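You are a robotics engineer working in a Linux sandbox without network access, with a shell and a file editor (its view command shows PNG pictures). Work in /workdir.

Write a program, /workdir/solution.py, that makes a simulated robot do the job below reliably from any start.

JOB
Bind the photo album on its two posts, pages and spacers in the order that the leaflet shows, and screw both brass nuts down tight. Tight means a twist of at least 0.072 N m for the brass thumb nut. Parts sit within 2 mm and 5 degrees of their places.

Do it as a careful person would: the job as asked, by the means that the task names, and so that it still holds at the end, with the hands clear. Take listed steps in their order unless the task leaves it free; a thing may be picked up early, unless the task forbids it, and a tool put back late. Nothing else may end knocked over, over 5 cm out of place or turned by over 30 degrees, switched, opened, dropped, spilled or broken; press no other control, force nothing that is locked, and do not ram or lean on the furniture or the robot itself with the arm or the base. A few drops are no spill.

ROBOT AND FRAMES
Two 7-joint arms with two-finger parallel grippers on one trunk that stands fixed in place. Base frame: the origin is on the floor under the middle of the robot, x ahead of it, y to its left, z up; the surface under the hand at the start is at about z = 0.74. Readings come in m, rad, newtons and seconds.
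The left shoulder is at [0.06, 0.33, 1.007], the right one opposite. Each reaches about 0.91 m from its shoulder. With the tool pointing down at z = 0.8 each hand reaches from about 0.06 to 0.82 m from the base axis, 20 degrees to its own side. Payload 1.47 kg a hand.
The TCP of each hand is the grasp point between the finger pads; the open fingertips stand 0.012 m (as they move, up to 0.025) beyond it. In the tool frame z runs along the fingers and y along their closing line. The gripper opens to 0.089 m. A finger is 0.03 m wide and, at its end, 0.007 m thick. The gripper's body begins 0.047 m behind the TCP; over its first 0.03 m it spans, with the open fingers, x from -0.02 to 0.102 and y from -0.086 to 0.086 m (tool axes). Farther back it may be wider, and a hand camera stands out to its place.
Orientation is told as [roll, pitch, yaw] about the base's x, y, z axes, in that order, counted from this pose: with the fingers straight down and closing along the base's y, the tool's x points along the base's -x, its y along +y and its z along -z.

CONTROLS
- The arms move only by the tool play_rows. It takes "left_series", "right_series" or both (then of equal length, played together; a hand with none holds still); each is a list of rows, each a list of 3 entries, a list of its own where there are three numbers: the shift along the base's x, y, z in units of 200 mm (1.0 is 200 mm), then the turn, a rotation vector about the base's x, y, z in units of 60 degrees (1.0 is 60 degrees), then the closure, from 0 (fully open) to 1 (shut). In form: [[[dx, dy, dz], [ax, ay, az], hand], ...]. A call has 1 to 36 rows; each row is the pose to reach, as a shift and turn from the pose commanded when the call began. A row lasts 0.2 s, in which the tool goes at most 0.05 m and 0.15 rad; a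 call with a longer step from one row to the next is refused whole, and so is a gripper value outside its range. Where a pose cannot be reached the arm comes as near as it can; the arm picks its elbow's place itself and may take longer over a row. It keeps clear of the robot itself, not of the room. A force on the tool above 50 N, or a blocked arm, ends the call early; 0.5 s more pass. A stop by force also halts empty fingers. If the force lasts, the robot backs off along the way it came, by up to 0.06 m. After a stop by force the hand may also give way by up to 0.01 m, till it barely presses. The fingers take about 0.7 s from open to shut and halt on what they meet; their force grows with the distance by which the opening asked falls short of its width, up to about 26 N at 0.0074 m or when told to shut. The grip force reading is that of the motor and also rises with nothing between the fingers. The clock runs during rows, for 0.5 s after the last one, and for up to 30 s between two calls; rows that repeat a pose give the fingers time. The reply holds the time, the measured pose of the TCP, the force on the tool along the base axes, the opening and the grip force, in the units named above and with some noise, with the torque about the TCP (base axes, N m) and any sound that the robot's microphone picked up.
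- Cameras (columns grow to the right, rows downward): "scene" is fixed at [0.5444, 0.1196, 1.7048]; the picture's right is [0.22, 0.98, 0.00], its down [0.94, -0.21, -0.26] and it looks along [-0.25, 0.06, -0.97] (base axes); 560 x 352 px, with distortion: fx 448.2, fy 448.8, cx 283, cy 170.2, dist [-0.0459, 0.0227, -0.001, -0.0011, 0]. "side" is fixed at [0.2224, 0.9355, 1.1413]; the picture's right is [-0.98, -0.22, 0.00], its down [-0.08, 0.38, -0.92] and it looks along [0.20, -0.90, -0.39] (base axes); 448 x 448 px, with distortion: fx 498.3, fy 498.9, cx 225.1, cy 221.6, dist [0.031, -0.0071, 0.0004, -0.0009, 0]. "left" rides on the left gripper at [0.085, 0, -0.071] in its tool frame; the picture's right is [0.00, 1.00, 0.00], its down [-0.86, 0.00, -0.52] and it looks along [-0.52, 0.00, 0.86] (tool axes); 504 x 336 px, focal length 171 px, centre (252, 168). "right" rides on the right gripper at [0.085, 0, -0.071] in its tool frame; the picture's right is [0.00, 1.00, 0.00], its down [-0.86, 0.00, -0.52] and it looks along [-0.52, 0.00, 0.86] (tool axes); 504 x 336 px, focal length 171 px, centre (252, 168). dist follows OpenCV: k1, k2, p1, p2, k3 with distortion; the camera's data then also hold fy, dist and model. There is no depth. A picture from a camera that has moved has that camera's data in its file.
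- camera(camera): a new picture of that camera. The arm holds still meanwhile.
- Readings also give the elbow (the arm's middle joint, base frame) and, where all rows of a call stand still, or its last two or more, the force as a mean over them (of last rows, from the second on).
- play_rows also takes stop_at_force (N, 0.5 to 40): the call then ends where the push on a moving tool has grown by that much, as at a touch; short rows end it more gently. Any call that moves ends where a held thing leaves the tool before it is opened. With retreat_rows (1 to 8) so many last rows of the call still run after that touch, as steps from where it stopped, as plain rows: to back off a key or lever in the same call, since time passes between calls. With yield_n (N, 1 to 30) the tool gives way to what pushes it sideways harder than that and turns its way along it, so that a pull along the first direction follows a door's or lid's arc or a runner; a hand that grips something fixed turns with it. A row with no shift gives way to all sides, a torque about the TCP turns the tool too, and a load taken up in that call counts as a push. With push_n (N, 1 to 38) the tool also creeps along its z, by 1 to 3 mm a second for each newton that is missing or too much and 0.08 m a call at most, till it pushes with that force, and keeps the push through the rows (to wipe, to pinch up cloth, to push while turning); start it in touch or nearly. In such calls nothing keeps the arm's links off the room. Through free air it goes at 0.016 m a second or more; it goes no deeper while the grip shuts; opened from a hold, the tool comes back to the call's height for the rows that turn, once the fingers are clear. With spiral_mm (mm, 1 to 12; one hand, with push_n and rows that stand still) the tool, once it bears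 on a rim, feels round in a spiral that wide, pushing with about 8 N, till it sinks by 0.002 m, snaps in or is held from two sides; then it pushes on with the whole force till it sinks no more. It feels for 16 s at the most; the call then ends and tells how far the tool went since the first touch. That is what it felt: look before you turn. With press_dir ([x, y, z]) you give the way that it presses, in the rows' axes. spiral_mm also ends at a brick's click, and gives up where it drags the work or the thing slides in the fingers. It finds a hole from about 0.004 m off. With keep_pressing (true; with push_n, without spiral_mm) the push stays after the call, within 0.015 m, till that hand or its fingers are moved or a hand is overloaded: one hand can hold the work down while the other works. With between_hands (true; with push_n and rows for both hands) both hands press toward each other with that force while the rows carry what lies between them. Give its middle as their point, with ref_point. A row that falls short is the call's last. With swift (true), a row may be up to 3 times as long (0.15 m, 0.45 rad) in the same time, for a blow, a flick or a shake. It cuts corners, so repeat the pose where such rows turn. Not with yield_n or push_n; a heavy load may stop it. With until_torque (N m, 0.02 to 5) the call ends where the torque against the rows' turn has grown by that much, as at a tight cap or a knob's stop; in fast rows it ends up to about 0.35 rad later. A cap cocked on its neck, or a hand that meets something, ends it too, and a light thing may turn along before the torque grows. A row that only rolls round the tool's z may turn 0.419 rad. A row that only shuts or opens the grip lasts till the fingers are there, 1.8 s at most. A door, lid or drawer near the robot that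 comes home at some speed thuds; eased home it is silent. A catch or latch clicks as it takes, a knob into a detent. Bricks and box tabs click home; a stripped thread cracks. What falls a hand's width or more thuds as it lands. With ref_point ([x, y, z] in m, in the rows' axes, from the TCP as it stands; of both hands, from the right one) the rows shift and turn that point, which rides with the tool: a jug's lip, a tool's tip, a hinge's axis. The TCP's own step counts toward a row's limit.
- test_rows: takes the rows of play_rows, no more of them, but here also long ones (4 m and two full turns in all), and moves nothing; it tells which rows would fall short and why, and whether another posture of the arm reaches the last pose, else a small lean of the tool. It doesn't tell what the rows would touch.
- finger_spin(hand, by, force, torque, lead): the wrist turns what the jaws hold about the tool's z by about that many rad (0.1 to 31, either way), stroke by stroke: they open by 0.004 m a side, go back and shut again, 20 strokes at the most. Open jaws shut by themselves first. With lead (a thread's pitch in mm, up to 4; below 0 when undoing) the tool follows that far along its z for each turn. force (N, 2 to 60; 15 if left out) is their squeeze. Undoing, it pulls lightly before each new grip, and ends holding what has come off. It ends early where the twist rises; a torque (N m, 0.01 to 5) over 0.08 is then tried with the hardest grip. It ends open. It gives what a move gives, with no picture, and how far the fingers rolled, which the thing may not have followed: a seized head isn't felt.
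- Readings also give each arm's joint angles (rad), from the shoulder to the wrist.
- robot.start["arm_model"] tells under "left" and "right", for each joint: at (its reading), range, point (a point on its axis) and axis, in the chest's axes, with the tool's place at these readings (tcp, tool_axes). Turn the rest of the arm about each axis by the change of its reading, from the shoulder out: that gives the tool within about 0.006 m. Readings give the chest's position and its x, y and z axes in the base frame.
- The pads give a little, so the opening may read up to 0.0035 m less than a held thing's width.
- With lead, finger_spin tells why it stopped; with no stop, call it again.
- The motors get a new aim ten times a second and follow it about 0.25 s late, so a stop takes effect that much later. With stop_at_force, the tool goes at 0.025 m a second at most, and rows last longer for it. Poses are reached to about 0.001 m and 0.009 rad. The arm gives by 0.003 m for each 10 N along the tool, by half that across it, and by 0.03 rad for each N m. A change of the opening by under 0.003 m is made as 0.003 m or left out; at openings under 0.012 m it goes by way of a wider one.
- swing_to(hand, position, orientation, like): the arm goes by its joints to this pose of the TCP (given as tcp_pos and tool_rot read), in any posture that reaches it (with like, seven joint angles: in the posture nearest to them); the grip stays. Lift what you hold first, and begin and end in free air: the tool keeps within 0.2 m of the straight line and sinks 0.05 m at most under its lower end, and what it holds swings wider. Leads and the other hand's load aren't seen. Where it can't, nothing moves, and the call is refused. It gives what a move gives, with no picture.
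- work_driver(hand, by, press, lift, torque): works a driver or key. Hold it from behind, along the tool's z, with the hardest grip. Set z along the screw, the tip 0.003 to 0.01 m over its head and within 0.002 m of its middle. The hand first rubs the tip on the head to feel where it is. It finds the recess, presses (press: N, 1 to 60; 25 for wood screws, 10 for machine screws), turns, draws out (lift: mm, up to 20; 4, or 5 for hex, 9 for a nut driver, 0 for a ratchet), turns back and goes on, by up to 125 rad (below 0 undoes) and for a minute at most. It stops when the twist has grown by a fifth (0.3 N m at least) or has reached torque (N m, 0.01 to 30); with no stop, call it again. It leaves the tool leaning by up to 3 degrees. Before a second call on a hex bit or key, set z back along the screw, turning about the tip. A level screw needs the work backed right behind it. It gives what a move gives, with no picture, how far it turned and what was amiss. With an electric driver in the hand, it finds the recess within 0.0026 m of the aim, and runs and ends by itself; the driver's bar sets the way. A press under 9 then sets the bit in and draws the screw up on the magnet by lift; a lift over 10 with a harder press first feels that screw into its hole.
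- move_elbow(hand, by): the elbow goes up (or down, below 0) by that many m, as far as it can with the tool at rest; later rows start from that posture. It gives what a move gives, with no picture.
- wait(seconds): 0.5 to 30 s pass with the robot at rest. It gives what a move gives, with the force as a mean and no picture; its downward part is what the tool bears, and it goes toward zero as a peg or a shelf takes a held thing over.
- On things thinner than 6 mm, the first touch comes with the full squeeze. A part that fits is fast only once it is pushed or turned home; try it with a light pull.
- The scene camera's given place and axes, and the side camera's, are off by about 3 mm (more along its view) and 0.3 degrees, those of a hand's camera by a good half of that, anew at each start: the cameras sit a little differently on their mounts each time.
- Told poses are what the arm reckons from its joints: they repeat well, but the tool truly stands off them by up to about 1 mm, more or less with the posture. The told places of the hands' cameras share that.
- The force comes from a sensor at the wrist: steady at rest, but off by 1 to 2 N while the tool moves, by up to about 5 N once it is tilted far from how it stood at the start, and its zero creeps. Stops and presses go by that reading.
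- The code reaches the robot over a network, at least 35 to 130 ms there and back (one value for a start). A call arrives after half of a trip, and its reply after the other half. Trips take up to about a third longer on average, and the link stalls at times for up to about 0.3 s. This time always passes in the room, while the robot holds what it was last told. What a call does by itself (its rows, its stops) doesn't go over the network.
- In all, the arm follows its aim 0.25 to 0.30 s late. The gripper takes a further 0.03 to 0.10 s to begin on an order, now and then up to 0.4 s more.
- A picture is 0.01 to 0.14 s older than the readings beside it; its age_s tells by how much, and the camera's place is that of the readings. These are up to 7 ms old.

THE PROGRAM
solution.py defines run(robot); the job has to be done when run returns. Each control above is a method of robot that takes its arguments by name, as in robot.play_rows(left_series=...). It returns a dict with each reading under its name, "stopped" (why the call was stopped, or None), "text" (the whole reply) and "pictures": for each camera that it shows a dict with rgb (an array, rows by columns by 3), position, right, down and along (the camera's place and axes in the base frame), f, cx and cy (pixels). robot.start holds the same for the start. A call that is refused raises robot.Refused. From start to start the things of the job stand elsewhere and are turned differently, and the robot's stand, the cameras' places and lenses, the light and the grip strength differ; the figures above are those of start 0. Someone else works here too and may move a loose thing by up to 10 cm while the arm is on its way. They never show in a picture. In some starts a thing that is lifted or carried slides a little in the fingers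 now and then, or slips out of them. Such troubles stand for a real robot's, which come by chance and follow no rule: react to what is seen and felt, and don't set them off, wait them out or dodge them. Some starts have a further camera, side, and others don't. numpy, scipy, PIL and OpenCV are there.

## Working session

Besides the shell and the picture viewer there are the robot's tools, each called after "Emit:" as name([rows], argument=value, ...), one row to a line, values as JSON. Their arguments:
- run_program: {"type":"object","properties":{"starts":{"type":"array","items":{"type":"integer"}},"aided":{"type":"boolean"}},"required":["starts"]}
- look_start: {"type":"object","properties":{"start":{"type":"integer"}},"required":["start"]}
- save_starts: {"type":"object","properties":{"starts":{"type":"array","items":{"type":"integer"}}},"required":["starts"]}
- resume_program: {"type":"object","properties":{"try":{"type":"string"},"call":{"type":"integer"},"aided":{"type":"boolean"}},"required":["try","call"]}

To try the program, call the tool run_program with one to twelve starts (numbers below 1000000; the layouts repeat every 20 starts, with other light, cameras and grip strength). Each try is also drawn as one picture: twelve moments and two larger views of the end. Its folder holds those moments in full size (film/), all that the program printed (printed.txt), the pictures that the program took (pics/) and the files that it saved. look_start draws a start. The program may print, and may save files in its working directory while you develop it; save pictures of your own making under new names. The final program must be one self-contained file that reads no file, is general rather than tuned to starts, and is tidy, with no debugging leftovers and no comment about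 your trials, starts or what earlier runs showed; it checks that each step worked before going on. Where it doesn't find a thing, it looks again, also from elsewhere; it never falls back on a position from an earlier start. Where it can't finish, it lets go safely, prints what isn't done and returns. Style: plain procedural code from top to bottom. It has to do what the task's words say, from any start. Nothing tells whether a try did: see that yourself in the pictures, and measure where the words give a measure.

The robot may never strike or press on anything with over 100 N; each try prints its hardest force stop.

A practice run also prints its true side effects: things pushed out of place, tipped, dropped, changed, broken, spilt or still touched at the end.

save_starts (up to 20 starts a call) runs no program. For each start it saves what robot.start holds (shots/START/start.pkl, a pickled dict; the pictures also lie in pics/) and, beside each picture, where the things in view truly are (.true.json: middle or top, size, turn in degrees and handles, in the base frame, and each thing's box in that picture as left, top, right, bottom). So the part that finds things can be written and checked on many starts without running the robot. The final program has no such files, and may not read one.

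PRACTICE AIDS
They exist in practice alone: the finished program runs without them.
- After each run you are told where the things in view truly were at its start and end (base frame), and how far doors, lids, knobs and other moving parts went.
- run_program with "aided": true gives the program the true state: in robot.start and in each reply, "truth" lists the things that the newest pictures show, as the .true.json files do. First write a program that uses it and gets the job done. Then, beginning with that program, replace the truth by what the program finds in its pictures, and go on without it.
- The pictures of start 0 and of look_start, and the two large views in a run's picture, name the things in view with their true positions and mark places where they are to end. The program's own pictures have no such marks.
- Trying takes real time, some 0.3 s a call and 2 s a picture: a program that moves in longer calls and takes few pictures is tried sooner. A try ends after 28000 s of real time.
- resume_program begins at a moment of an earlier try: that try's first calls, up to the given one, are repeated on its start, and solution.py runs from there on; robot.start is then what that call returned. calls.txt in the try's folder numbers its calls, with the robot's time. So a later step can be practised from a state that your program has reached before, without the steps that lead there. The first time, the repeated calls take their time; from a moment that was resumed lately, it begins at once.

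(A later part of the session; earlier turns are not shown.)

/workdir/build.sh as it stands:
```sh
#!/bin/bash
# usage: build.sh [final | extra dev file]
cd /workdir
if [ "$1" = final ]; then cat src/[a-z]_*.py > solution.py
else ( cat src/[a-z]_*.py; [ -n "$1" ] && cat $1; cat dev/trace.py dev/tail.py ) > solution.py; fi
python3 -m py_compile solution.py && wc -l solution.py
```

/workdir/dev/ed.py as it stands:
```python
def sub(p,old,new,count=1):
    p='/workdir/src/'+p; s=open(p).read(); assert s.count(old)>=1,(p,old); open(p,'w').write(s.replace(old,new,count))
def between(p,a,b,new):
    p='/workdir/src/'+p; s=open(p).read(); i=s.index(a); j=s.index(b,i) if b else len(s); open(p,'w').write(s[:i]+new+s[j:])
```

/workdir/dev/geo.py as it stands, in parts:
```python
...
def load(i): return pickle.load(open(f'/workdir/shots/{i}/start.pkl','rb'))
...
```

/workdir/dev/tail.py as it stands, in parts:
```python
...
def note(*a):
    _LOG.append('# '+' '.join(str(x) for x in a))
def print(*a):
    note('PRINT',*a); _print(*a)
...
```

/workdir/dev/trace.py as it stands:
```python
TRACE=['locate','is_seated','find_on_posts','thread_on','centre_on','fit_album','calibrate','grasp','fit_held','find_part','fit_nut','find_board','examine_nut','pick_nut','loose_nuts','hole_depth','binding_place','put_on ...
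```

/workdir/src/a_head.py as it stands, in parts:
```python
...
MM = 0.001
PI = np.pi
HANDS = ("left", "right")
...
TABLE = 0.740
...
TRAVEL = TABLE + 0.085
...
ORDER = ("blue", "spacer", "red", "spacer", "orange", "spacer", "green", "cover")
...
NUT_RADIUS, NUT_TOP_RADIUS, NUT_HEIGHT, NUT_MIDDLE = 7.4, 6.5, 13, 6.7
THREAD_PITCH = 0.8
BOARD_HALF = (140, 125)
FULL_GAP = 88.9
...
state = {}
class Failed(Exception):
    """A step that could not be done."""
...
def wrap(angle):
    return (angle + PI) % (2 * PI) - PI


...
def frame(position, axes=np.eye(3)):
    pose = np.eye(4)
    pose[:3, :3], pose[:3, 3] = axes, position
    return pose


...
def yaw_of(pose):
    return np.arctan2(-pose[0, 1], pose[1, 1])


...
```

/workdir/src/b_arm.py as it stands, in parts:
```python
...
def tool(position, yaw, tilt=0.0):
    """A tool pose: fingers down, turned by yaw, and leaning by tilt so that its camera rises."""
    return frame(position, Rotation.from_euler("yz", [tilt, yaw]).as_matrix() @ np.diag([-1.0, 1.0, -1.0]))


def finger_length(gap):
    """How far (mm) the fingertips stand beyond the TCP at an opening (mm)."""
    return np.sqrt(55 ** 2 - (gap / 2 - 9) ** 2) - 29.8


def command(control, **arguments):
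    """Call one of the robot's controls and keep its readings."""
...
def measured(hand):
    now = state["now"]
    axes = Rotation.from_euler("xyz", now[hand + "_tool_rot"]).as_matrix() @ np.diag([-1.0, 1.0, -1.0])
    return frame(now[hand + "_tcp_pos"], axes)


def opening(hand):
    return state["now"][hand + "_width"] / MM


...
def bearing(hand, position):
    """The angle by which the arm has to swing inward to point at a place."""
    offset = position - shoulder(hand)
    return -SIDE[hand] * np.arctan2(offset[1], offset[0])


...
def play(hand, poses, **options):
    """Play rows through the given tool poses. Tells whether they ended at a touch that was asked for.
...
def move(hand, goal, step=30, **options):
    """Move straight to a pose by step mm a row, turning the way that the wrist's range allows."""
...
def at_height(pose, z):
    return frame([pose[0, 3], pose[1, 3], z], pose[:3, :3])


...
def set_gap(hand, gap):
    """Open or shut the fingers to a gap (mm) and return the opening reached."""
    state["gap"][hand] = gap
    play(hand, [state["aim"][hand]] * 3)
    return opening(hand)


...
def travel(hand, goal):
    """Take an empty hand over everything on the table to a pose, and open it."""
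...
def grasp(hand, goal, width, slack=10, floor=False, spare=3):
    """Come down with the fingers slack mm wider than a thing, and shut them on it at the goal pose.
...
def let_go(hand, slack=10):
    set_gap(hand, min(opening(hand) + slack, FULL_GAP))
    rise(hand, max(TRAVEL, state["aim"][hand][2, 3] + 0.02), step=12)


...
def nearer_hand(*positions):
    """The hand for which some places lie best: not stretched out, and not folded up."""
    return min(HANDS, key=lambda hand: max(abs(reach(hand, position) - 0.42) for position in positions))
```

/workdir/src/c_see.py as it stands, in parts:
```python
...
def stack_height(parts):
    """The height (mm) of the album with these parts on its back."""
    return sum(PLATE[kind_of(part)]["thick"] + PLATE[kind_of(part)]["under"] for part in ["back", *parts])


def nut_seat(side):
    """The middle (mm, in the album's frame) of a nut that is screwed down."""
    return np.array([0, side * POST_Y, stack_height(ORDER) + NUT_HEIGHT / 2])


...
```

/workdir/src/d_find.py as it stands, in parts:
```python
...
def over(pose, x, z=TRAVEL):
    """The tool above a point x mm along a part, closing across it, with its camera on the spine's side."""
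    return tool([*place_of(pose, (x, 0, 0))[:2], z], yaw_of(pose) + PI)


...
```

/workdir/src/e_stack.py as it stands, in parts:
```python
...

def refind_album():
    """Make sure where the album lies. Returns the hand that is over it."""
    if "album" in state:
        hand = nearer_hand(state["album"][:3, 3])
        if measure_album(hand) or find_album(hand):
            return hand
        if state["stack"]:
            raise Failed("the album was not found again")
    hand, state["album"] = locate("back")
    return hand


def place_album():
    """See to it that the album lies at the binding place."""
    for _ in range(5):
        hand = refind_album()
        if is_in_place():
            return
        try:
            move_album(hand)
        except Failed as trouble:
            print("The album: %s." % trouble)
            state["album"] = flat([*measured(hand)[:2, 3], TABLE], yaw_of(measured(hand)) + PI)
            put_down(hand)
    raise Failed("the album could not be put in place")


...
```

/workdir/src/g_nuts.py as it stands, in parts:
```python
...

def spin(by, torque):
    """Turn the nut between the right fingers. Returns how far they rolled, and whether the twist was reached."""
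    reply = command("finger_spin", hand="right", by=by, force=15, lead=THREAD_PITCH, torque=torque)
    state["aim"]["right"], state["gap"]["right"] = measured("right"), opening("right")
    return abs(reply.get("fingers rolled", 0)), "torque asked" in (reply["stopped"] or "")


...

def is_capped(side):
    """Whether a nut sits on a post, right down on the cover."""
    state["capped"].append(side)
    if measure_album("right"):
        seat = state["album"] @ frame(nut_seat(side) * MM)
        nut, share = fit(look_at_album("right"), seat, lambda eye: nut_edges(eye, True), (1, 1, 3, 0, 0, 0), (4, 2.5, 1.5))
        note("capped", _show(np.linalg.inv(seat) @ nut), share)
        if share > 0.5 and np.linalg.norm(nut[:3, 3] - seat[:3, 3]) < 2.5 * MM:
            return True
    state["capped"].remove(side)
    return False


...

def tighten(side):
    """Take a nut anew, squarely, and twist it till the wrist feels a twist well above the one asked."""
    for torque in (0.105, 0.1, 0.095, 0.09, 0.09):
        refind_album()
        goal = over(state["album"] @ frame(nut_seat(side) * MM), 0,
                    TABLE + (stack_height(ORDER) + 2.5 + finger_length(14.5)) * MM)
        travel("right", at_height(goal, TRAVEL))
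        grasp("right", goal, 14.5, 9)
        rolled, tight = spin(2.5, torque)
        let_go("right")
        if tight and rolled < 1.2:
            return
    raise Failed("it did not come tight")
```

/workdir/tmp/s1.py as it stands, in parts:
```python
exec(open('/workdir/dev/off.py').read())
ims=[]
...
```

```bash
cd /workdir && cat > dev/e8.py <<'EOF'

def run(robot):
    start=robot.start
    state.update(robot=robot, now=dict(start), mount={}, balance={}, stack=list(ORDER), lost={}, taken=[], nuts=[], capped=[], gap={h:FULL_GAP for h in HANDS})
    state['model']=start.get('arm_model')
    state["aim"]={h:measured(h) for h in HANDS}
    state['gap']['right']=6.5
    z0=measured('right')[2,3]; turned=0; yaw0=yaw_of(measured('right'))
    for k in range(9):
        rolled,home=spin(5,0.1); turned+=rolled
        at=measured('right'); z=z0-turned/(2*PI)*THREAD_PITCH*MM
        note('drift',round((at[2,3]-z)*1e3,1),'turned',turned)
        if home: break
        move('right',tool([*at[:2,3],z],yaw0+(1.4 if k>=3 else 0)))
EOF
./build.sh dev/e8.py
```

```text
1527 solution.py
```

Emit:
resume_program(try="025_start9", call=282, aided=true)

```text
start 9: the program ran to its end; ended at 604 s after 16 calls; force stops 0; side effects: none; picture: runs/026_start9/film.png
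truly, at the start (base frame, m): album back middle [0.48, 0.055, 0.76], turned 80.0 degrees; lake page middle [0.503, 0.23, 0.759], turned -90.0 degrees; spacer strip middle [0.53, -0.075, 0.757], turned -90.0 degrees; poppies page middle [0.367, 0.34, 0.759], turned -90.0 degrees; spacer strip middle [0.475, -0.075, 0.757], turned -90.0 degrees; sunset page middle [0.503, 0.34, 0.759], turned -90.0 degrees; spacer strip middle [0.42, -0.075, 0.757], turned -90.0 degrees; daisies page middle [0.367, 0.23, 0.759], turned -90.0 degrees; album cover middle [0.485, -0.19, 0.756], turned -90.0 degrees; brass thumb nut middle [0.328, -0.095, 0.754], turned 142.0 degrees; brass thumb nut middle [0.379, -0.282, 0.746], turned -167.0 degrees; cardboard base middle [0.447, -0.348, 0.745], turned 93.0 degrees; album cover board middle [0.44, -0.135, 0.748], turned -90.0 degrees; album page board middle [0.44, 0.285, 0.748], turned -90.0 degrees; photo album leaflet middle [0.72, 0.016, 0.873], turned -89.0 degrees
truly, at the end (base frame, m): album back middle [0.357, 0.108, 0.76], turned -114.0 degrees; lake page middle [0.353, 0.11, 0.749], turned -114.0 degrees; spacer strip middle [0.401, 0.09, 0.75], turned -114.0 degrees; poppies page middle [0.353, 0.111, 0.754], turned -114.0 degrees; spacer strip middle [0.401, 0.09, 0.755], turned -114.0 degrees; sunset page middle [0.353, 0.111, 0.76], turned -114.0 degrees; spacer strip middle [0.4, 0.09, 0.761], turned -114.0 degrees; daisies page middle [0.353, 0.111, 0.765], turned -114.0 degrees; album cover middle [0.357, 0.109, 0.768], turned -114.0 degrees; brass thumb nut middle [0.408, 0.106, 0.778], turned 111.0 degrees; brass thumb nut middle [0.379, -0.282, 0.746], turned -167.0 degrees; album page board middle [0.44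, 0.285, 0.748], turned -90.0 degrees; album cover board middle [0.44, -0.135, 0.748], turned -90.0 degrees; photo album leaflet middle [0.72, 0.016, 0.873], turned -89.0 degrees
clock 604 cpu 0 pics 0
```

```bash
cd /workdir && grep -vE "fingers rolled|# spin|hardest" runs/026_start9/log.txt | cut -c1-230 | sed -E "s/\{[^}]*\}//; s/ T\[[^]]*\]//"
```

```text
1 t445.9 finger_spin spin  R p[411.2, 108.6, 803.3] r[-0.002, -0.002, 0.935] F[0.1, 0.2, 0.2] w24.0 g0.0 j3=-0.40 j7=2.92
      > strokes: 3
# drift 0.6 turned 4.992
2 t449.6 play_rows move  R p[410.9, 109.0, 802.6] r[0.0, 0.003, 2.796] F[-0.1, 0.1, 0.0] w24.0 g0.2 j3=-0.04 j7=1.23 E[-0.3, 0.4, -0.1]
3 t468.4 finger_spin spin  R p[410.6, 108.2, 802.7] r[-0.005, 0.0, 0.939] F[0.0, -0.3, 0.2] w24.0 g0.0 j3=-0.40 j7=2.92
      > strokes: 3
# drift 0.7 turned 9.984
4 t472.1 play_rows move  R p[410.5, 108.6, 801.7] r[0.0, 0.003, 2.798] F[-0.1, -0.4, 0.3] w24.0 g0.1 j3=-0.05 j7=1.22 E[-0.1, 0.4, -0.3]
5 t490.3 finger_spin spin  R p[410.0, 107.5, 802.4] r[-0.003, 0.0, 0.939] F[0.2, 0.3, 0.3] w22.8 g0.0 j3=-0.40 j7=2.92
      > strokes: 3
# drift 1.0 turned 14.975999999999999
6 t494.0 play_rows move  R p[409.2, 107.7, 801.2] r[-0.002, 0.004, 2.801] F[-0.1, 0.1, 0.1] w22.8 g0.0 j3=-0.04 j7=1.22 E[-0.8, 0.2, -0.2]
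7 t512.5 finger_spin spin  R p[408.8, 107.6, 800.9] r[-0.002, -0.007, 0.944] F[-0.1, 0.1, 0.1] w24.0 g0.1 j3=-0.39 j7=2.91
      > strokes: 3
# drift 0.1 turned 19.968
8 t517.2 play_rows move  R p[408.7, 107.1, 800.9] r[0.002, 0.0, -2.627] F[-0.2, -0.1, 0.1] w24.0 g0.0 j3=0.12 j7=0.44 E[-0.1, -0.5, 0.1]
9 t519.0 play_rows move  R p[408.9, 107.3, 800.4] r[0.002, 0.0, -2.088] F[0.0, 0.0, -0.1] w24.0 g0.0 j3=0.23 j7=-0.05 E[0.1, -0.3, -0.4]
10 t537.8 finger_spin spin  R p[408.9, 108.1, 800.8] r[-0.004, 0.002, 2.339] F[-0.1, 0.0, 0.2] w24.0 g0.1 j3=-0.18 j7=1.62
      > strokes: 3
# drift 0.7 turned 24.96
11 t541.5 play_rows move  R p[409.5, 108.2, 799.9] r[0.002, 0.0, -2.086] F[0.0, 0.0, 0.2] w24.0 g0.1 j3=0.17 j7=-0.08 E[0.6, 0.1, -0.2]
12 t560.3 finger_spin spin  R p[408.7, 108.3, 800.1] r[0.005, 0.002, 2.346] F[0.0, 0.2, -0.1] w23.6 g0.0 j3=-0.19 j7=1.61
      > strokes: 3
# drift 0.6 turned 29.952
13 t564.0 play_rows move  R p[408.8, 108.4, 799.6] r[0.0, 0.002, -2.087] F[0.0, -0.1, -0.1] w23.6 g0.0 j3=0.17 j7=-0.08 E[0.1, 0.1, 0.1]
14 t582.9 finger_spin spin  R p[408.3, 107.5, 799.6] r[0.0, 0.0, 2.339] F[0.1, 0.2, -0.1] w24.0 g0.1 j3=-0.19 j7=1.61
      > strokes: 3
# drift 0.7 turned 34.944
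15 t586.6 play_rows move  R p[408.5, 107.8, 798.7] r[0.0, -0.004, -2.089] F[0.3, 0.2, 0.1] w24.0 g0.0 j3=0.17 j7=-0.07 E[0.2, 0.3, -0.2]
16 t604.2 finger_spin spin  R p[408.4, 107.3, 798.7] r[-0.002, 0.003, 1.494] F[0.0, 0.2, 0.0] w23.6 g0.1 j3=-0.36 j7=2.38 STOP:the twist at the wrist rose to th
      > strokes: 3
# drift 0.2 turned 37.719
```

```bash
cd /workdir && python3 - <<'EOF'
import pickle
P=pickle.load(open('runs/025_start9/pics.pkl','rb'))
for t in P[-1]['state']['truth']:
    if 'nut' in t['name'] or 'cover' in t['name']: print(t)
print(P[-1]['state'].keys())
EOF
grep -A4 "finger_spin spin<tighten" runs/025_start19/log.txt | grep -vE "^--|play_rows|rolled|# spin" | cut -c1-280 | sed -E "s/'hand.*'lead': 0.8//"; grep -E "set_gap<grasp<tighten" runs/025_*/log.txt | grep "w1[45]" | sed -E 's/.*025_(start[0-9]+).* (w[0-9.]+ g[0-9.]+).*/\1 \2/' | tr '\n' ';'
```

```text
{'name': 'album cover', 'centre': [0.355, 0.107, 0.768], 'size': [0.056, 0.116, 0.007], 'yaw': -119.0, 'tilt': 0, 'foot_top_z': [0.765, 0.772]}
{'name': 'brass thumb nut', 'centre': [0.404, 0.1, 0.778], 'size': [0.015, 0.015, 0.013], 'yaw': 100.0, 'tilt': 0, 'foot_top_z': [0.772, 0.785]}
{'name': 'brass thumb nut', 'centre': [0.387, 0.068, 0.78], 'size': [0.015, 0.015, 0.013], 'yaw': 71.0, 'tilt': 0, 'foot_top_z': [0.773, 0.786]}
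{'name': 'album cover board', 'centre': [0.44, -0.135, 0.748], 'size': [0.25, 0.28, 0.016], 'yaw': -90.0, 'tilt': 0, 'foot_top_z': [0.74, 0.756]}
dict_keys(['stopped', 'text', 'clock', 'left_tcp_pos', 'left_tool_rot', 'left_ft_force', 'left_wrist_torque', 'left_width', 'left_grasp_force', 'left_joint angles', 'left_elbow', 'right_tcp_pos', 'right_tool_rot', 'right_ft_force', 'right_wrist_torque', 'right_width', 'right_grasp_force', 'right_joint angles', 'right_elbow', 'chest position', 'chest axes', 'truth', 'arm_model', 'left_mean force', 'right_mean force', "left joints allow a turn about the tool's z of", "right joints allow a turn about the tool's z of", 'taken', 'stopped in row 6 (left hand)', 'stopped in row 29 (left hand)', 'stopped in row 13 (left hand)', 'stopped in row 4 (left hand)', 'stopped in row 7 (left hand)', 'stopped in row 10 (right hand)', 'stopped in row 9 (right hand)', 'fingers rolled', 'strokes', 'stopped in row 16 (right hand)', 'stopped in row 17 (right hand)', 'stopped in row 8 (right hand)'])
485 t1024.7 finger_spin spin<tighten {'by': 2.5, 'force': 15, 'lead': 0.8, 'torque': 0.105} R p[357.1, 158.2, 799.3] r[0.005, 0.004, 2.569] F[0.2, 0.4, -0.4] T[-0.07, 0.04, 0.01] w24.1 g0.0 j3=-0.19 j7=1.51 STOP:the twist at the wrist rose to the torque asked for
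      > strokes: 4
504 t1073.9 finger_spin spin<tighten {'by': 2.5, 'force': 15, 'lead': 0.8, 'torque': 0.1} R p[355.5, 158.1, 798.9] r[0.0, -0.006, 2.411] F[0.3, 0.1, -0.4] T[-0.03, 0.06, 0.01] w23.1 g0.1 j3=-0.20 j7=1.66 STOP:the twist at the wrist rose to the torque asked for
      > strokes: 4
523 t1121.5 finger_spin spin<tighten {'by': 2.5, 'force': 15, 'lead': 0.8, 'torque': 0.095} R p[354.1, 157.3, 799.1] r[0.0, 0.002, 2.536] F[0.2, 0.2, -0.1] T[-0.05, 0.04, 0.0] w24.1 g0.1 j3=-0.20 j7=1.54 STOP:the twist at the wrist rose to the torque asked for
      > strokes: 4
542 t1158.2 finger_spin spin<tighten {'by': 2.5, 'force': 15, 'lead': 0.8, 'torque': 0.09} R p[352.8, 159.1, 798.5] r[0.007, 0.0, 2.487] F[0.3, 0.2, -0.2] T[-0.04, 0.07, 0.0] w23.1 g0.0 j3=-0.03 j7=1.67 STOP:the twist at the wrist rose to the torque asked for
      > strokes: 2
561 t1207.6 finger_spin spin<tighten {'by': 2.5, 'force': 15, 'lead': 0.8, 'torque': 0.105} R p[341.0, 124.8, 798.4] r[0.007, 0.002, 2.676] F[0.0, 0.1, -0.2] T[-0.03, 0.0, 0.01] w24.1 g0.0 j3=-0.13 j7=1.43 STOP:the twist at the wrist rose to the torque asked for
      > strokes: 4
580 t1245.4 finger_spin spin<tighten {'by': 2.5, 'force': 15, 'lead': 0.8, 'torque': 0.1} R p[340.5, 127.5, 799.3] r[0.002, 0.0, 2.623] F[0.1, 0.2, -0.1] T[-0.03, 0.02, 0.01] w23.1 g0.1 j3=-0.01 j7=1.53 STOP:the twist at the wrist rose to the torque asked for
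      > strokes: 2
start10 w14.9 g15.5;start10 w14.9 g17.5;start10 w14.9 g18.6;start12 w14.9 g24.2;start12 w14.9 g21.0;start19 w14.9 g15.2;start19 w14.9 g12.7;start19 w14.9 g12.7;start19 w14.9 g13.5;start19 w14.9 g13.9;start19 w14.9 g14.8;start2 w14.7 g14.9;start2 w14.7 g15.8;start2 w14.7 g17.1;start4 w14.7 g22.9;start4 w14.7 g19.8;start9 w14.8 g13.7;start9 w14.8 g14.9;start9 w14.8 g15.1;start9 w14.8 g14.4;start9 w14.8 g15.6;
```

```bash
cd /workdir && cat > dev/e8.py <<'EOF'

def run(robot):
    start=robot.start
    state.update(robot=robot, now=dict(start), mount={}, balance={}, stack=list(ORDER), lost={}, taken=[], nuts=[], capped=[], gap={h:FULL_GAP for h in HANDS})
    state['model']=start.get('arm_model')
    state["aim"]={h:measured(h) for h in HANDS}
    a=state['aim']['right']
    set_gap('right',0)
    out=[]
    for k in range(1,15):
        play('right',[tool(a[:3,3],yaw_of(a)-0.04*k)]*3)
        out.append((round(wrap(yaw_of(measured('right'))-yaw_of(a)),3),state['now']['right_wrist_torque'][2],state['now']['right_grasp_force']))
    note(out)
    set_gap('right',24); move('right',a)
    for t in (0.105,0.1,0.095,0.09,0.085):
        r=command("finger_spin", hand="right", by=1.0, force=60, lead=THREAD_PITCH, torque=t)
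        state["aim"]["right"], state["gap"]["right"] = measured("right"), opening("right")
        move('right',frame([*measured('right')[:2,3],a[2,3]],a[:3,:3]))
EOF
./build.sh dev/e8.py
```

```text
1531 solution.py
```

Emit:
resume_program(try="025_start9", call=425, aided=true)

```text
start 9: the program ran to its end; ended at 1048 s after 27 calls; force stops 0; side effects: none; picture: runs/027_start9/film.png
truly, at the start (base frame, m): album back middle [0.48, 0.055, 0.76], turned 80.0 degrees; lake page middle [0.503, 0.23, 0.759], turned -90.0 degrees; spacer strip middle [0.53, -0.075, 0.757], turned -90.0 degrees; poppies page middle [0.367, 0.34, 0.759], turned -90.0 degrees; spacer strip middle [0.475, -0.075, 0.757], turned -90.0 degrees; sunset page middle [0.503, 0.34, 0.759], turned -90.0 degrees; spacer strip middle [0.42, -0.075, 0.757], turned -90.0 degrees; daisies page middle [0.367, 0.23, 0.759], turned -90.0 degrees; album cover middle [0.485, -0.19, 0.756], turned -90.0 degrees; brass thumb nut middle [0.328, -0.095, 0.754], turned 142.0 degrees; brass thumb nut middle [0.379, -0.282, 0.746], turned -167.0 degrees; cardboard base middle [0.447, -0.348, 0.745], turned 93.0 degrees; album cover board middle [0.44, -0.135, 0.748], turned -90.0 degrees; album page board middle [0.44, 0.285, 0.748], turned -90.0 degrees; photo album leaflet middle [0.72, 0.016, 0.873], turned -89.0 degrees
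truly, at the end (base frame, m): album back middle [0.362, 0.105, 0.76], turned -118.0 degrees; lake page middle [0.358, 0.107, 0.749], turned -118.0 degrees; spacer strip middle [0.404, 0.083, 0.75], turned -118.0 degrees; poppies page middle [0.358, 0.108, 0.754], turned -118.0 degrees; spacer strip middle [0.404, 0.083, 0.755], turned -119.0 degrees; sunset page middle [0.358, 0.108, 0.76], turned -119.0 degrees; spacer strip middle [0.404, 0.083, 0.761], turned -119.0 degrees; daisies page middle [0.358, 0.109, 0.765], turned -119.0 degrees; album cover middle [0.363, 0.107, 0.768], turned -119.0 degrees; brass thumb nut middle [0.412, 0.099, 0.778], turned 100.0 degrees; brass thumb nut middle [0.395, 0.067, 0.779], turned -148.0 degrees; album page board middle [0.44, 0.286, 0.748], turned -90.0 degrees; album cover board middle [0.44, -0.135, 0.748], turned -90.0 degrees; photo album leaflet middle [0.72, 0.016, 0.873], turned -89.0 degrees
clock 1048 cpu 0 pics 0
```

```bash
cd /workdir && grep -E "^# \[|finger_spin|rolled|strokes" runs/027_start9/log.txt | cut -c1-700 | sed -E "s/'hand.*'lead': 0.8//; s/np.float64//g"
```

```text
# [((-0.036), 0.03, 14.0), ((-0.08), 0.03, 14.4), ((-0.117), 0.02, 15.0), ((-0.162), 0.01, 14.3), ((-0.195), 0.01, 14.3), ((-0.241), 0.02, 14.7), ((-0.277), 0.02, 14.0), ((-0.314), 0.02, 13.8), ((-0.354), 0.01, 14.0), ((-0.401), 0.01, 13.7), ((-0.434), 0.02, 13.7), ((-0.474), 0.03, 14.0), ((-0.512), 0.03, 14.1), ((-0.558), 0.03, 13.8)]
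18 t976.2 finger_spin  {'by': 1.0, 'force': 60, 'lead': 0.8, 'torque': 0.105} R p[411.5, 98.0, 799.4] r[0.005, -0.002, 1.515] F[0.1, -0.1, 0.1] T[0.03, 0.03, -0.01] w23.6 g0.0 j3=-0.20 j7=2.41
      > fingers rolled: 0.995
      > strokes: 2
20 t993.7 finger_spin  {'by': 1.0, 'force': 60, 'lead': 0.8, 'torque': 0.1} R p[412.6, 98.6, 799.0] r[0.005, 0.004, 2.103] F[0.2, -0.2, 0.1] T[0.06, 0.04, -0.01] w23.6 g0.0 j3=-0.09 j7=1.88 STOP:the twist at the wrist rose to the torque asked for
      > fingers rolled: 0.349
      > strokes: 2
22 t1012.5 finger_spin  {'by': 1.0, 'force': 60, 'lead': 0.8, 'torque': 0.095} R p[412.9, 98.6, 799.0] r[0.005, 0.002, 2.108] F[0.1, 0.1, 0.2] T[0.01, 0.02, 0.0] w23.6 g0.0 j3=-0.08 j7=1.88
      > fingers rolled: 0.995
      > strokes: 2
24 t1030.3 finger_spin  {'by': 1.0, 'force': 60, 'lead': 0.8, 'torque': 0.09} R p[412.7, 98.3, 799.5] r[0.003, 0.0, 2.115] F[0.1, 0.2, 0.0] T[0.0, 0.02, -0.01] w23.6 g0.0 j3=-0.08 j7=1.87 STOP:the twist at the wrist rose to the torque asked for
      > fingers rolled: 0.576
      > strokes: 2
26 t1046.5 finger_spin  {'by': 1.0, 'force': 60, 'lead': 0.8, 'torque': 0.085} R p[412.5, 98.5, 799.3] r[0.005, 0.002, 2.101] F[0.0, 0.3, 0.0] T[-0.02, 0.01, -0.02] w23.6 g0.0 j3=-0.08 j7=1.89 STOP:the twist at the wrist rose to the torque asked for
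      > fingers rolled: 0.506
      > strokes: 2
```

```bash
cd /workdir && cat > dev/e8.py <<'EOF'

def run(robot):
    start=robot.start
    state.update(robot=robot, now=dict(start), mount={}, balance={}, stack=list(ORDER), lost={}, taken=[], nuts=[], capped=[], gap={h:FULL_GAP for h in HANDS})
    state['model']=start.get('arm_model')
    state["aim"]={h:measured(h) for h in HANDS}
    state['gap']['right']=24
    at=measured('right'); z=0.7988; yaw0=bearing('right',at[:3,3])-PI
    def rel():
        command('camera',camera='right'); tr=state['now']['truth']
        n=[t for t in tr if 'nut' in t['name'] and t['centre'][2]>0.77]; b=[t for t in tr if t['name']=='album back'] or [t for t in tr if t['name']=='album cover']
        return [(t['yaw']-b[0]['yaw'])%360 for t in n], b[0]['yaw'], b[0]['name']
    move('right',tool([*at[:2,3],z],yaw0)); note('rel',rel())
    for t in (0.025,0.04,0.055,0.07,0.08,0.09,0.1,0.11,0.125,0.15,0.2):
        r=command("finger_spin", hand="right", by=(4 if t<0.03 else 1.0), force=60, lead=THREAD_PITCH, torque=t)
        state["aim"]["right"], state["gap"]["right"] = measured("right"), opening("right")
        move('right',tool([*measured('right')[:2,3],z],yaw0))
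        note('rel',t,r.get('fingers rolled'),r['stopped'],rel())
EOF
./build.sh dev/e8.py
```

```text
1531 solution.py
```

Emit:
resume_program(try="025_start12", call=297, aided=true)

```text
start 12: the program ran to its end; ended at 562 s after 35 calls; force stops 0; side effects: none; picture: runs/028_start12/film.png
truly, at the start (base frame, m): album back middle [0.56, 0.223, 0.76], turned 62.0 degrees; lake page middle [0.603, 0.38, 0.759], turned -90.0 degrees; spacer strip middle [0.625, 0.076, 0.757], turned -87.0 degrees; poppies page middle [0.467, 0.49, 0.759], turned -90.0 degrees; spacer strip middle [0.57, 0.073, 0.757], turned -87.0 degrees; sunset page middle [0.603, 0.49, 0.759], turned -90.0 degrees; spacer strip middle [0.515, 0.07, 0.757], turned -87.0 degrees; daisies page middle [0.467, 0.38, 0.759], turned -90.0 degrees; album cover middle [0.586, -0.041, 0.756], turned -87.0 degrees; brass thumb nut middle [0.576, -0.107, 0.754], turned 64.0 degrees; brass thumb nut middle [0.463, 0.021, 0.754], turned 135.0 degrees; album cover board middle [0.538, 0.011, 0.748], turned -87.0 degrees; cardboard base middle [0.538, -0.196, 0.745], turned 93.0 degrees; album page board middle [0.54, 0.435, 0.748], turned -90.0 degrees; photo album leaflet middle [0.819, 0.135, 0.873], turned -87.0 degrees
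truly, at the end (base frame, m): album back middle [0.443, 0.246, 0.76], turned -134.0 degrees; lake page middle [0.438, 0.248, 0.749], turned -133.0 degrees; spacer strip middle [0.476, 0.213, 0.761], turned -133.0 degrees; poppies page middle [0.438, 0.249, 0.754], turned -133.0 degrees; spacer strip middle [0.477, 0.214, 0.75], turned -133.0 degrees; sunset page middle [0.438, 0.249, 0.76], turned -133.0 degrees; spacer strip middle [0.476, 0.213, 0.755], turned -133.0 degrees; daisies page middle [0.438, 0.249, 0.765], turned -133.0 degrees; album cover middle [0.442, 0.245, 0.768], turned -133.0 degrees; brass thumb nut middle [0.498, 0.115, 0.754], turned 33.0 degrees; brass thumb nut middle [0.463, 0.021, 0.754], turned 135.0 degrees; album page board middle [0.54, 0.436, 0.748], turned -90.0 degrees; album cover board middle [0.538, 0.011, 0.748], turned -87.0 degrees; photo album leaflet middle [0.819, 0.135, 0.873], turned -87.0 degrees; cardboard base middle [0.538, -0.196, 0.745], turned 93.0 degrees
clock 561 cpu 0 pics 12
```

Emit:
resume_program(try="025_start9", call=284, aided=true)

```text
start 9: the program ran to its end; ended at 724 s after 35 calls; force stops 0; side effects: none; picture: runs/029_start9/film.png
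truly, at the start (base frame, m): album back middle [0.48, 0.055, 0.76], turned 80.0 degrees; lake page middle [0.503, 0.23, 0.759], turned -90.0 degrees; spacer strip middle [0.53, -0.075, 0.757], turned -90.0 degrees; poppies page middle [0.367, 0.34, 0.759], turned -90.0 degrees; spacer strip middle [0.475, -0.075, 0.757], turned -90.0 degrees; sunset page middle [0.503, 0.34, 0.759], turned -90.0 degrees; spacer strip middle [0.42, -0.075, 0.757], turned -90.0 degrees; daisies page middle [0.367, 0.23, 0.759], turned -90.0 degrees; album cover middle [0.485, -0.19, 0.756], turned -90.0 degrees; brass thumb nut middle [0.328, -0.095, 0.754], turned 142.0 degrees; brass thumb nut middle [0.379, -0.282, 0.746], turned -167.0 degrees; cardboard base middle [0.447, -0.348, 0.745], turned 93.0 degrees; album cover board middle [0.44, -0.135, 0.748], turned -90.0 degrees; album page board middle [0.44, 0.285, 0.748], turned -90.0 degrees; photo album leaflet middle [0.72, 0.016, 0.873], turned -89.0 degrees
truly, at the end (base frame, m): album back middle [0.36, 0.106, 0.76], turned -117.0 degrees; lake page middle [0.355, 0.108, 0.749], turned -117.0 degrees; spacer strip middle [0.402, 0.085, 0.75], turned -117.0 degrees; poppies page middle [0.355, 0.109, 0.754], turned -117.0 degrees; spacer strip middle [0.402, 0.085, 0.755], turned -117.0 degrees; sunset page middle [0.355, 0.109, 0.76], turned -117.0 degrees; spacer strip middle [0.401, 0.085, 0.761], turned -117.0 degrees; daisies page middle [0.355, 0.109, 0.765], turned -117.0 degrees; album cover middle [0.36, 0.107, 0.768], turned -118.0 degrees; brass thumb nut middle [0.41, 0.101, 0.778], turned 99.0 degrees; brass thumb nut middle [0.379, -0.282, 0.746], turned -167.0 degrees; album page board middle [0.44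, 0.286, 0.748], turned -90.0 degrees; album cover board middle [0.44, -0.135, 0.748], turned -90.0 degrees; photo album leaflet middle [0.72, 0.016, 0.873], turned -89.0 degrees
clock 724 cpu 0 pics 12
```

Emit:
resume_program(try="025_start4", call=289, aided=true)

```text
start 4: the program ran to its end; ended at 717 s after 35 calls; force stops 0; side effects: none; picture: runs/030_start4/film.png
truly, at the start (base frame, m): album back middle [0.567, 0.129, 0.76], turned -54.0 degrees; lake page middle [0.603, 0.28, 0.759], turned -90.0 degrees; spacer strip middle [0.644, -0.026, 0.757], turned -91.0 degrees; poppies page middle [0.467, 0.39, 0.759], turned -90.0 degrees; spacer strip middle [0.589, -0.026, 0.757], turned -91.0 degrees; sunset page middle [0.603, 0.39, 0.759], turned -90.0 degrees; spacer strip middle [0.534, -0.025, 0.757], turned -91.0 degrees; daisies page middle [0.467, 0.28, 0.759], turned -90.0 degrees; album cover middle [0.598, -0.141, 0.756], turned -91.0 degrees; brass thumb nut middle [0.403, -0.121, 0.747], turned -81.0 degrees; brass thumb nut middle [0.475, -0.07, 0.754], turned -179.0 degrees; album cover board middle [0.554, -0.086, 0.748], turned -91.0 degrees; album page board middle [0.54, 0.335, 0.748], turned -90.0 degrees; cardboard base middle [0.55, -0.3, 0.745], turned 95.0 degrees; photo album leaflet middle [0.855, 0.218, 0.873], turned -103.0 degrees
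truly, at the end (base frame, m): album back middle [0.441, 0.15, 0.76], turned -112.0 degrees; lake page middle [0.436, 0.152, 0.749], turned -112.0 degrees; spacer strip middle [0.484, 0.132, 0.755], turned -112.0 degrees; poppies page middle [0.436, 0.151, 0.754], turned -112.0 degrees; spacer strip middle [0.484, 0.133, 0.75], turned -112.0 degrees; sunset page middle [0.436, 0.152, 0.76], turned -111.0 degrees; spacer strip middle [0.485, 0.133, 0.761], turned -112.0 degrees; daisies page middle [0.436, 0.152, 0.765], turned -112.0 degrees; album cover middle [0.441, 0.151, 0.768], turned -112.0 degrees; brass thumb nut middle [0.491, 0.149, 0.778], turned 42.0 degrees; brass thumb nut middle [0.475, -0.07, 0.754], turned -179.0 degrees; album page board middle [0.539, 0.337, 0.748], turned -91.0 degrees; album cover board middle [0.554, -0.086, 0.748], turned -91.0 degrees; photo album leaflet middle [0.855, 0.218, 0.873], turned -103.0 degrees
clock 717 cpu 0 pics 12
```

```bash
cd /workdir && grep -h "^# rel" runs/029_start9/log.txt runs/030_start4/log.txt | cut -c1-200
```

```text
# rel ([351.0], -113.0, 'album back')
# rel 0.025 1.501 the twist at the wrist rose to the torque asked for ([259.0], -113.0, 'album back')
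# rel 0.04 0.017 the twist at the wrist rose to the torque asked for ([257.0], -112.0, 'album back')
# rel 0.055 0.506 the twist at the wrist rose to the torque asked for ([241.0], -111.0, 'album back')
# rel 0.07 0.017 the twist at the wrist rose to the torque asked for ([227.0], -111.0, 'album back')
# rel 0.08 0.017 the twist at the wrist rose to the torque asked for ([224.0], -112.0, 'album back')
# rel 0.09 0.175 the twist at the wrist rose to the torque asked for ([222.0], -114.0, 'album back')
# rel 0.1 0.175 the twist at the wrist rose to the torque asked for ([220.0], -112.0, 'album back')
# rel 0.11 0.279 the twist at the wrist rose to the torque asked for ([220.0], -113.0, 'album back')
# rel 0.125 0.995 None ([218.0], -115.0, 'album back')
# rel 0.15 0.995 None ([217.0], -116.0, 'album back')
# rel 0.2 0.995 None ([216.0], -117.0, 'album back')
# rel ([321.0], -114.0, 'album back')
# rel 0.025 1.536 the twist at the wrist rose to the torque asked for ([230.0], -114.0, 'album back')
# rel 0.04 0.454 the twist at the wrist rose to the torque asked for ([200.0], -111.0, 'album back')
# rel 0.055 0.035 the twist at the wrist rose to the torque asked for ([187.0], -111.0, 'album back')
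# rel 0.07 0.017 the twist at the wrist rose to the torque asked for ([173.0], -109.0, 'album back')
# rel 0.08 0.175 the twist at the wrist rose to the torque asked for ([168.0], -112.0, 'album back')
# rel 0.09 0.017 the twist at the wrist rose to the torque asked for ([165.0], -111.0, 'album back')
# rel 0.1 0.175 the twist at the wrist rose to the torque asked for ([161.0], -111.0, 'album back')
# rel 0.11 0.175 the twist at the wrist rose to the torque asked for ([159.0], -112.0, 'album back')
# rel 0.125 0.559 the twist at the wrist rose to the torque asked for ([157.0], -112.0, 'album back')
# rel 0.15 0.995 None ([155.0], -119.0, 'album back')
# rel 0.2 0.524 the grip shut on nothing ([154.0], -112.0, 'album back')
```

```bash
cd /workdir && python3 - <<'EOF'
import sys; sys.path.insert(0,'/workdir/dev')
from ed import *
p='g_nuts.py'
between(p,'def spin(by, torque):','def is_capped(','''def spin(by, torque, force, z):
    """Turn the nut between the right fingers, then bring the open hand upright, to height z and to mid-wrist.

    Returns how far the fingers rolled, and whether the twist was reached.
    """
    reply = command("finger_spin", hand="right", by=by, force=force, lead=THREAD_PITCH, torque=torque)
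    state["aim"]["right"], state["gap"]["right"] = measured("right"), 24
    if opening("right") < 2 * NUT_RADIUS - 4:
        raise Failed("the fingers lost the nut")
    position = np.array([*measured("right")[:2, 3], z])
    move("right", tool(position, bearing("right", position) - PI))
    return abs(reply.get("fingers rolled", 0)), "torque asked" in (reply["stopped"] or "")


def screwing_height():
    """The tool's height at which the fingertips hold a nut that is screwed down, just clear of the cover."""
    return TABLE + (stack_height(ORDER) + 2.5 + finger_length(14.5)) * MM


def run_down():
    """Turn the nut that rests on a post till it comes home, or till it should have."""
    turned, turns = 0, 38
    for _ in range(10):
        rest = max(turns - turned - 5, 0) / (2 * PI) * THREAD_PITCH * MM
        rolled, home = spin(5, 0.085, 15 if turned < 25 else 60, screwing_height() + rest)
        turned += rolled
        if home:
            break
    note("run_down", turned, home)
    let_go("right")


''')
between(p,'def tighten(side):',None,'''def tighten(side):
    """Take a nut anew, squarely, and twist it with the hardest grip till the wrist feels well over the twist asked.

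    The first twists tried may be more than the pads can pass on; they then slip with the nut as tight as they get it.
    """
    for _ in range(3):
        refind_album("right")
        goal = over(state["album"] @ frame(nut_seat(side) * MM), 0, screwing_height())
        travel("right", at_height(goal, TRAVEL))
        grasp("right", goal, 14.5, 9)
        tight = any(spin(1.2, torque, 60, goal[2, 3])[1] for torque in (0.125, 0.11, 0.1, 0.09, 0.085, 0.085))
        let_go("right")
        if tight:
            return
    raise Failed("it did not come tight")


''')
sub('e_stack.py','''def refind_album():
    """Make sure where the album lies. Returns the hand that is over it."""
    if "album" in state:
        hand = nearer_hand(state["album"][:3, 3])
''','''def refind_album(hand=None):
    """Make sure where the album lies. Returns the hand that is over it."""
    if "album" in state:
        hand = hand or nearer_hand(state["album"][:3, 3])
''')
sub('e_stack.py','            hand = refind_album()\n            pose','            refind_album(hand)\n            pose')
sub(p,'''    turned, turns = 0, 38
''','''    turned = 0
''')
sub(p,'max(turns - turned - 5, 0)','max(THREAD_TURN - turned - 5, 0)')
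sub('a_head.py','THREAD_PITCH = 0.8\n','THREAD_PITCH, THREAD_TURN = 0.8, 38\n')
EOF
grep -n -B16 -A3 "PRINT The album: the fingers missed" runs/025_start9/log.txt | cut -c1-210 | sed -E 's/play_rows //; s/ T\[[^]]*\]//'
```

```text
13-# binding_place [] -> [406.1, 91.1, 740.0] yaw -19.7 lean 0.0
14-8 t13.9 swing_to swing<park<make_room<travel<centre_on<find_part  R p[399.6, -300.9, 910.1] r[-0.003, 0.0, 3.142] F[0.3, 0.2, 0.2] w88.8 g0.1 j3=0.18 j7=0.01
15-9 t15.6 swing_to swing<travel<centre_on<find_part<locate<refind_album  L p[467.3, 52.3, 874.8] r[0.0, -0.004, 3.005] F[-0.1, -0.2, 0.0] w88.8 g0.2 j3=0.01 j7=0.46
16-10 t17.0 move<travel<centre_on<find_part<locate<refind_album  L p[467.9, 52.9, 840.1] r[0.002, -0.002, 3.007] F[0.3, -0.1, -0.1] w88.8 g0.0 j3=0.02 j7=0.46 E[-0.1, 0.1, 0.1]
17-11 t17.0 camera look<centre_on<find_part<locate<refind_album<place_album {'camera': 'left'} PIC3
18-# centre_on ['left', 'back'] -> (pic, [527.5, 47.0, 740.0] yaw -7.5 lean 0.0)
19-12 t18.6 move<find_part<locate<refind_album<place_album<set_out  L p[501.9, 50.1, 819.9] r[0.0, 0.003, 2.965] F[-0.2, 0.0, -0.1] w88.8 g0.1 j3=0.01 j7=0.39 E[0.6, 0.2, -0.1]
20-13 t18.6 camera look<find_part<locate<refind_album<place_album<set_out {'camera': 'left'} PIC4
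21-# find_part ['left', 'back'] -> [525.7, 45.6, 738.5] yaw -10.3 lean 0.2 | true [433.7, 63.2, 760.0] yaw 170.0 lean 0.0 tilt 0
22-# locate ['back'] -> (left, [525.7, 45.6, 738.5] yaw -10.3 lean 0.2)
23-14 t20.0 move<grasp<move_album<place_album<set_out  L p[525.0, 45.6, 819.6] r[0.0, 0.003, 2.965] F[0.0, 0.0, 0.0] w52.8 g0.0 j3=0.01 j7=0.38 E[-0.7, 0.0, -0.4]
24-15 t21.3 move<grasp<move_album<place_album<set_out  L p[525.5, 45.4, 791.3] r[-0.002, 0.0, 2.965] F[0.2, 0.0, -0.1] w52.8 g0.1 j3=0.01 j7=0.38 E[-0.2, -0.2, 0.3]
25-16 t23.6 move<lower<grasp<move_album<place_album<set_out {'stop_at_force': 3.0} L p[525.6, 45.4, 779.1] r[-0.002, 0.002, 2.965] F[0.0, -0.1, 0.0] w52.8 g0.0 j3=0.01 j7=0.38 E[-0
26-17 t25.1 set_gap<grasp<move_album<place_album<set_out  L p[525.6, 45.4, 779.2] r[-0.002, 0.002, 2.965] F[0.2, -0.2, -0.1] w44.0 g0.0 j3=0.01 j7=0.38 E[-0.0, -0.1, 0.2]
27-18 t26.6 set_gap<grasp<move_album<place_album<set_out  L p[525.6, 45.4, 779.2] r[-0.002, 0.002, 2.965] F[0.2, 0.1, -0.1] w32.8 g0.1 j3=0.01 j7=0.38 E[-0.0, -0.1, 0.2]
28-# grasp ['left'] FAILED the fingers missed what they were to take
29:# PRINT The album: the fingers missed what they were to take.
30-19 t28.1 set_gap<let_go<put_down<place_album<set_out  L p[525.6, 45.4, 779.2] r[-0.002, 0.002, 2.965] F[0.1, 0.0, -0.1] w42.8 g0.1 j3=0.01 j7=0.38 E[-0.0, -0.1, 0.2]
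31-20 t29.8 move<rise<let_go<put_down<place_album<set_out  L p[525.1, 45.7, 825.3] r[-0.002, 0.002, 2.965] F[0.3, 0.1, -0.3] w42.8 g0.1 j3=0.01 j7=0.38 E[-0.5, 0.2, 0.3]
32-21 t31.5 move<travel<look_at_album<measure_album<refind_album<place_album  L p[515.9, 46.9, 829.7] r[-0.002, 0.0, 2.965] F[0.0, 0.1, -0.3] w88.8 g0.0 j3=0.01 j7=0.39 E[0.1, -0.
```

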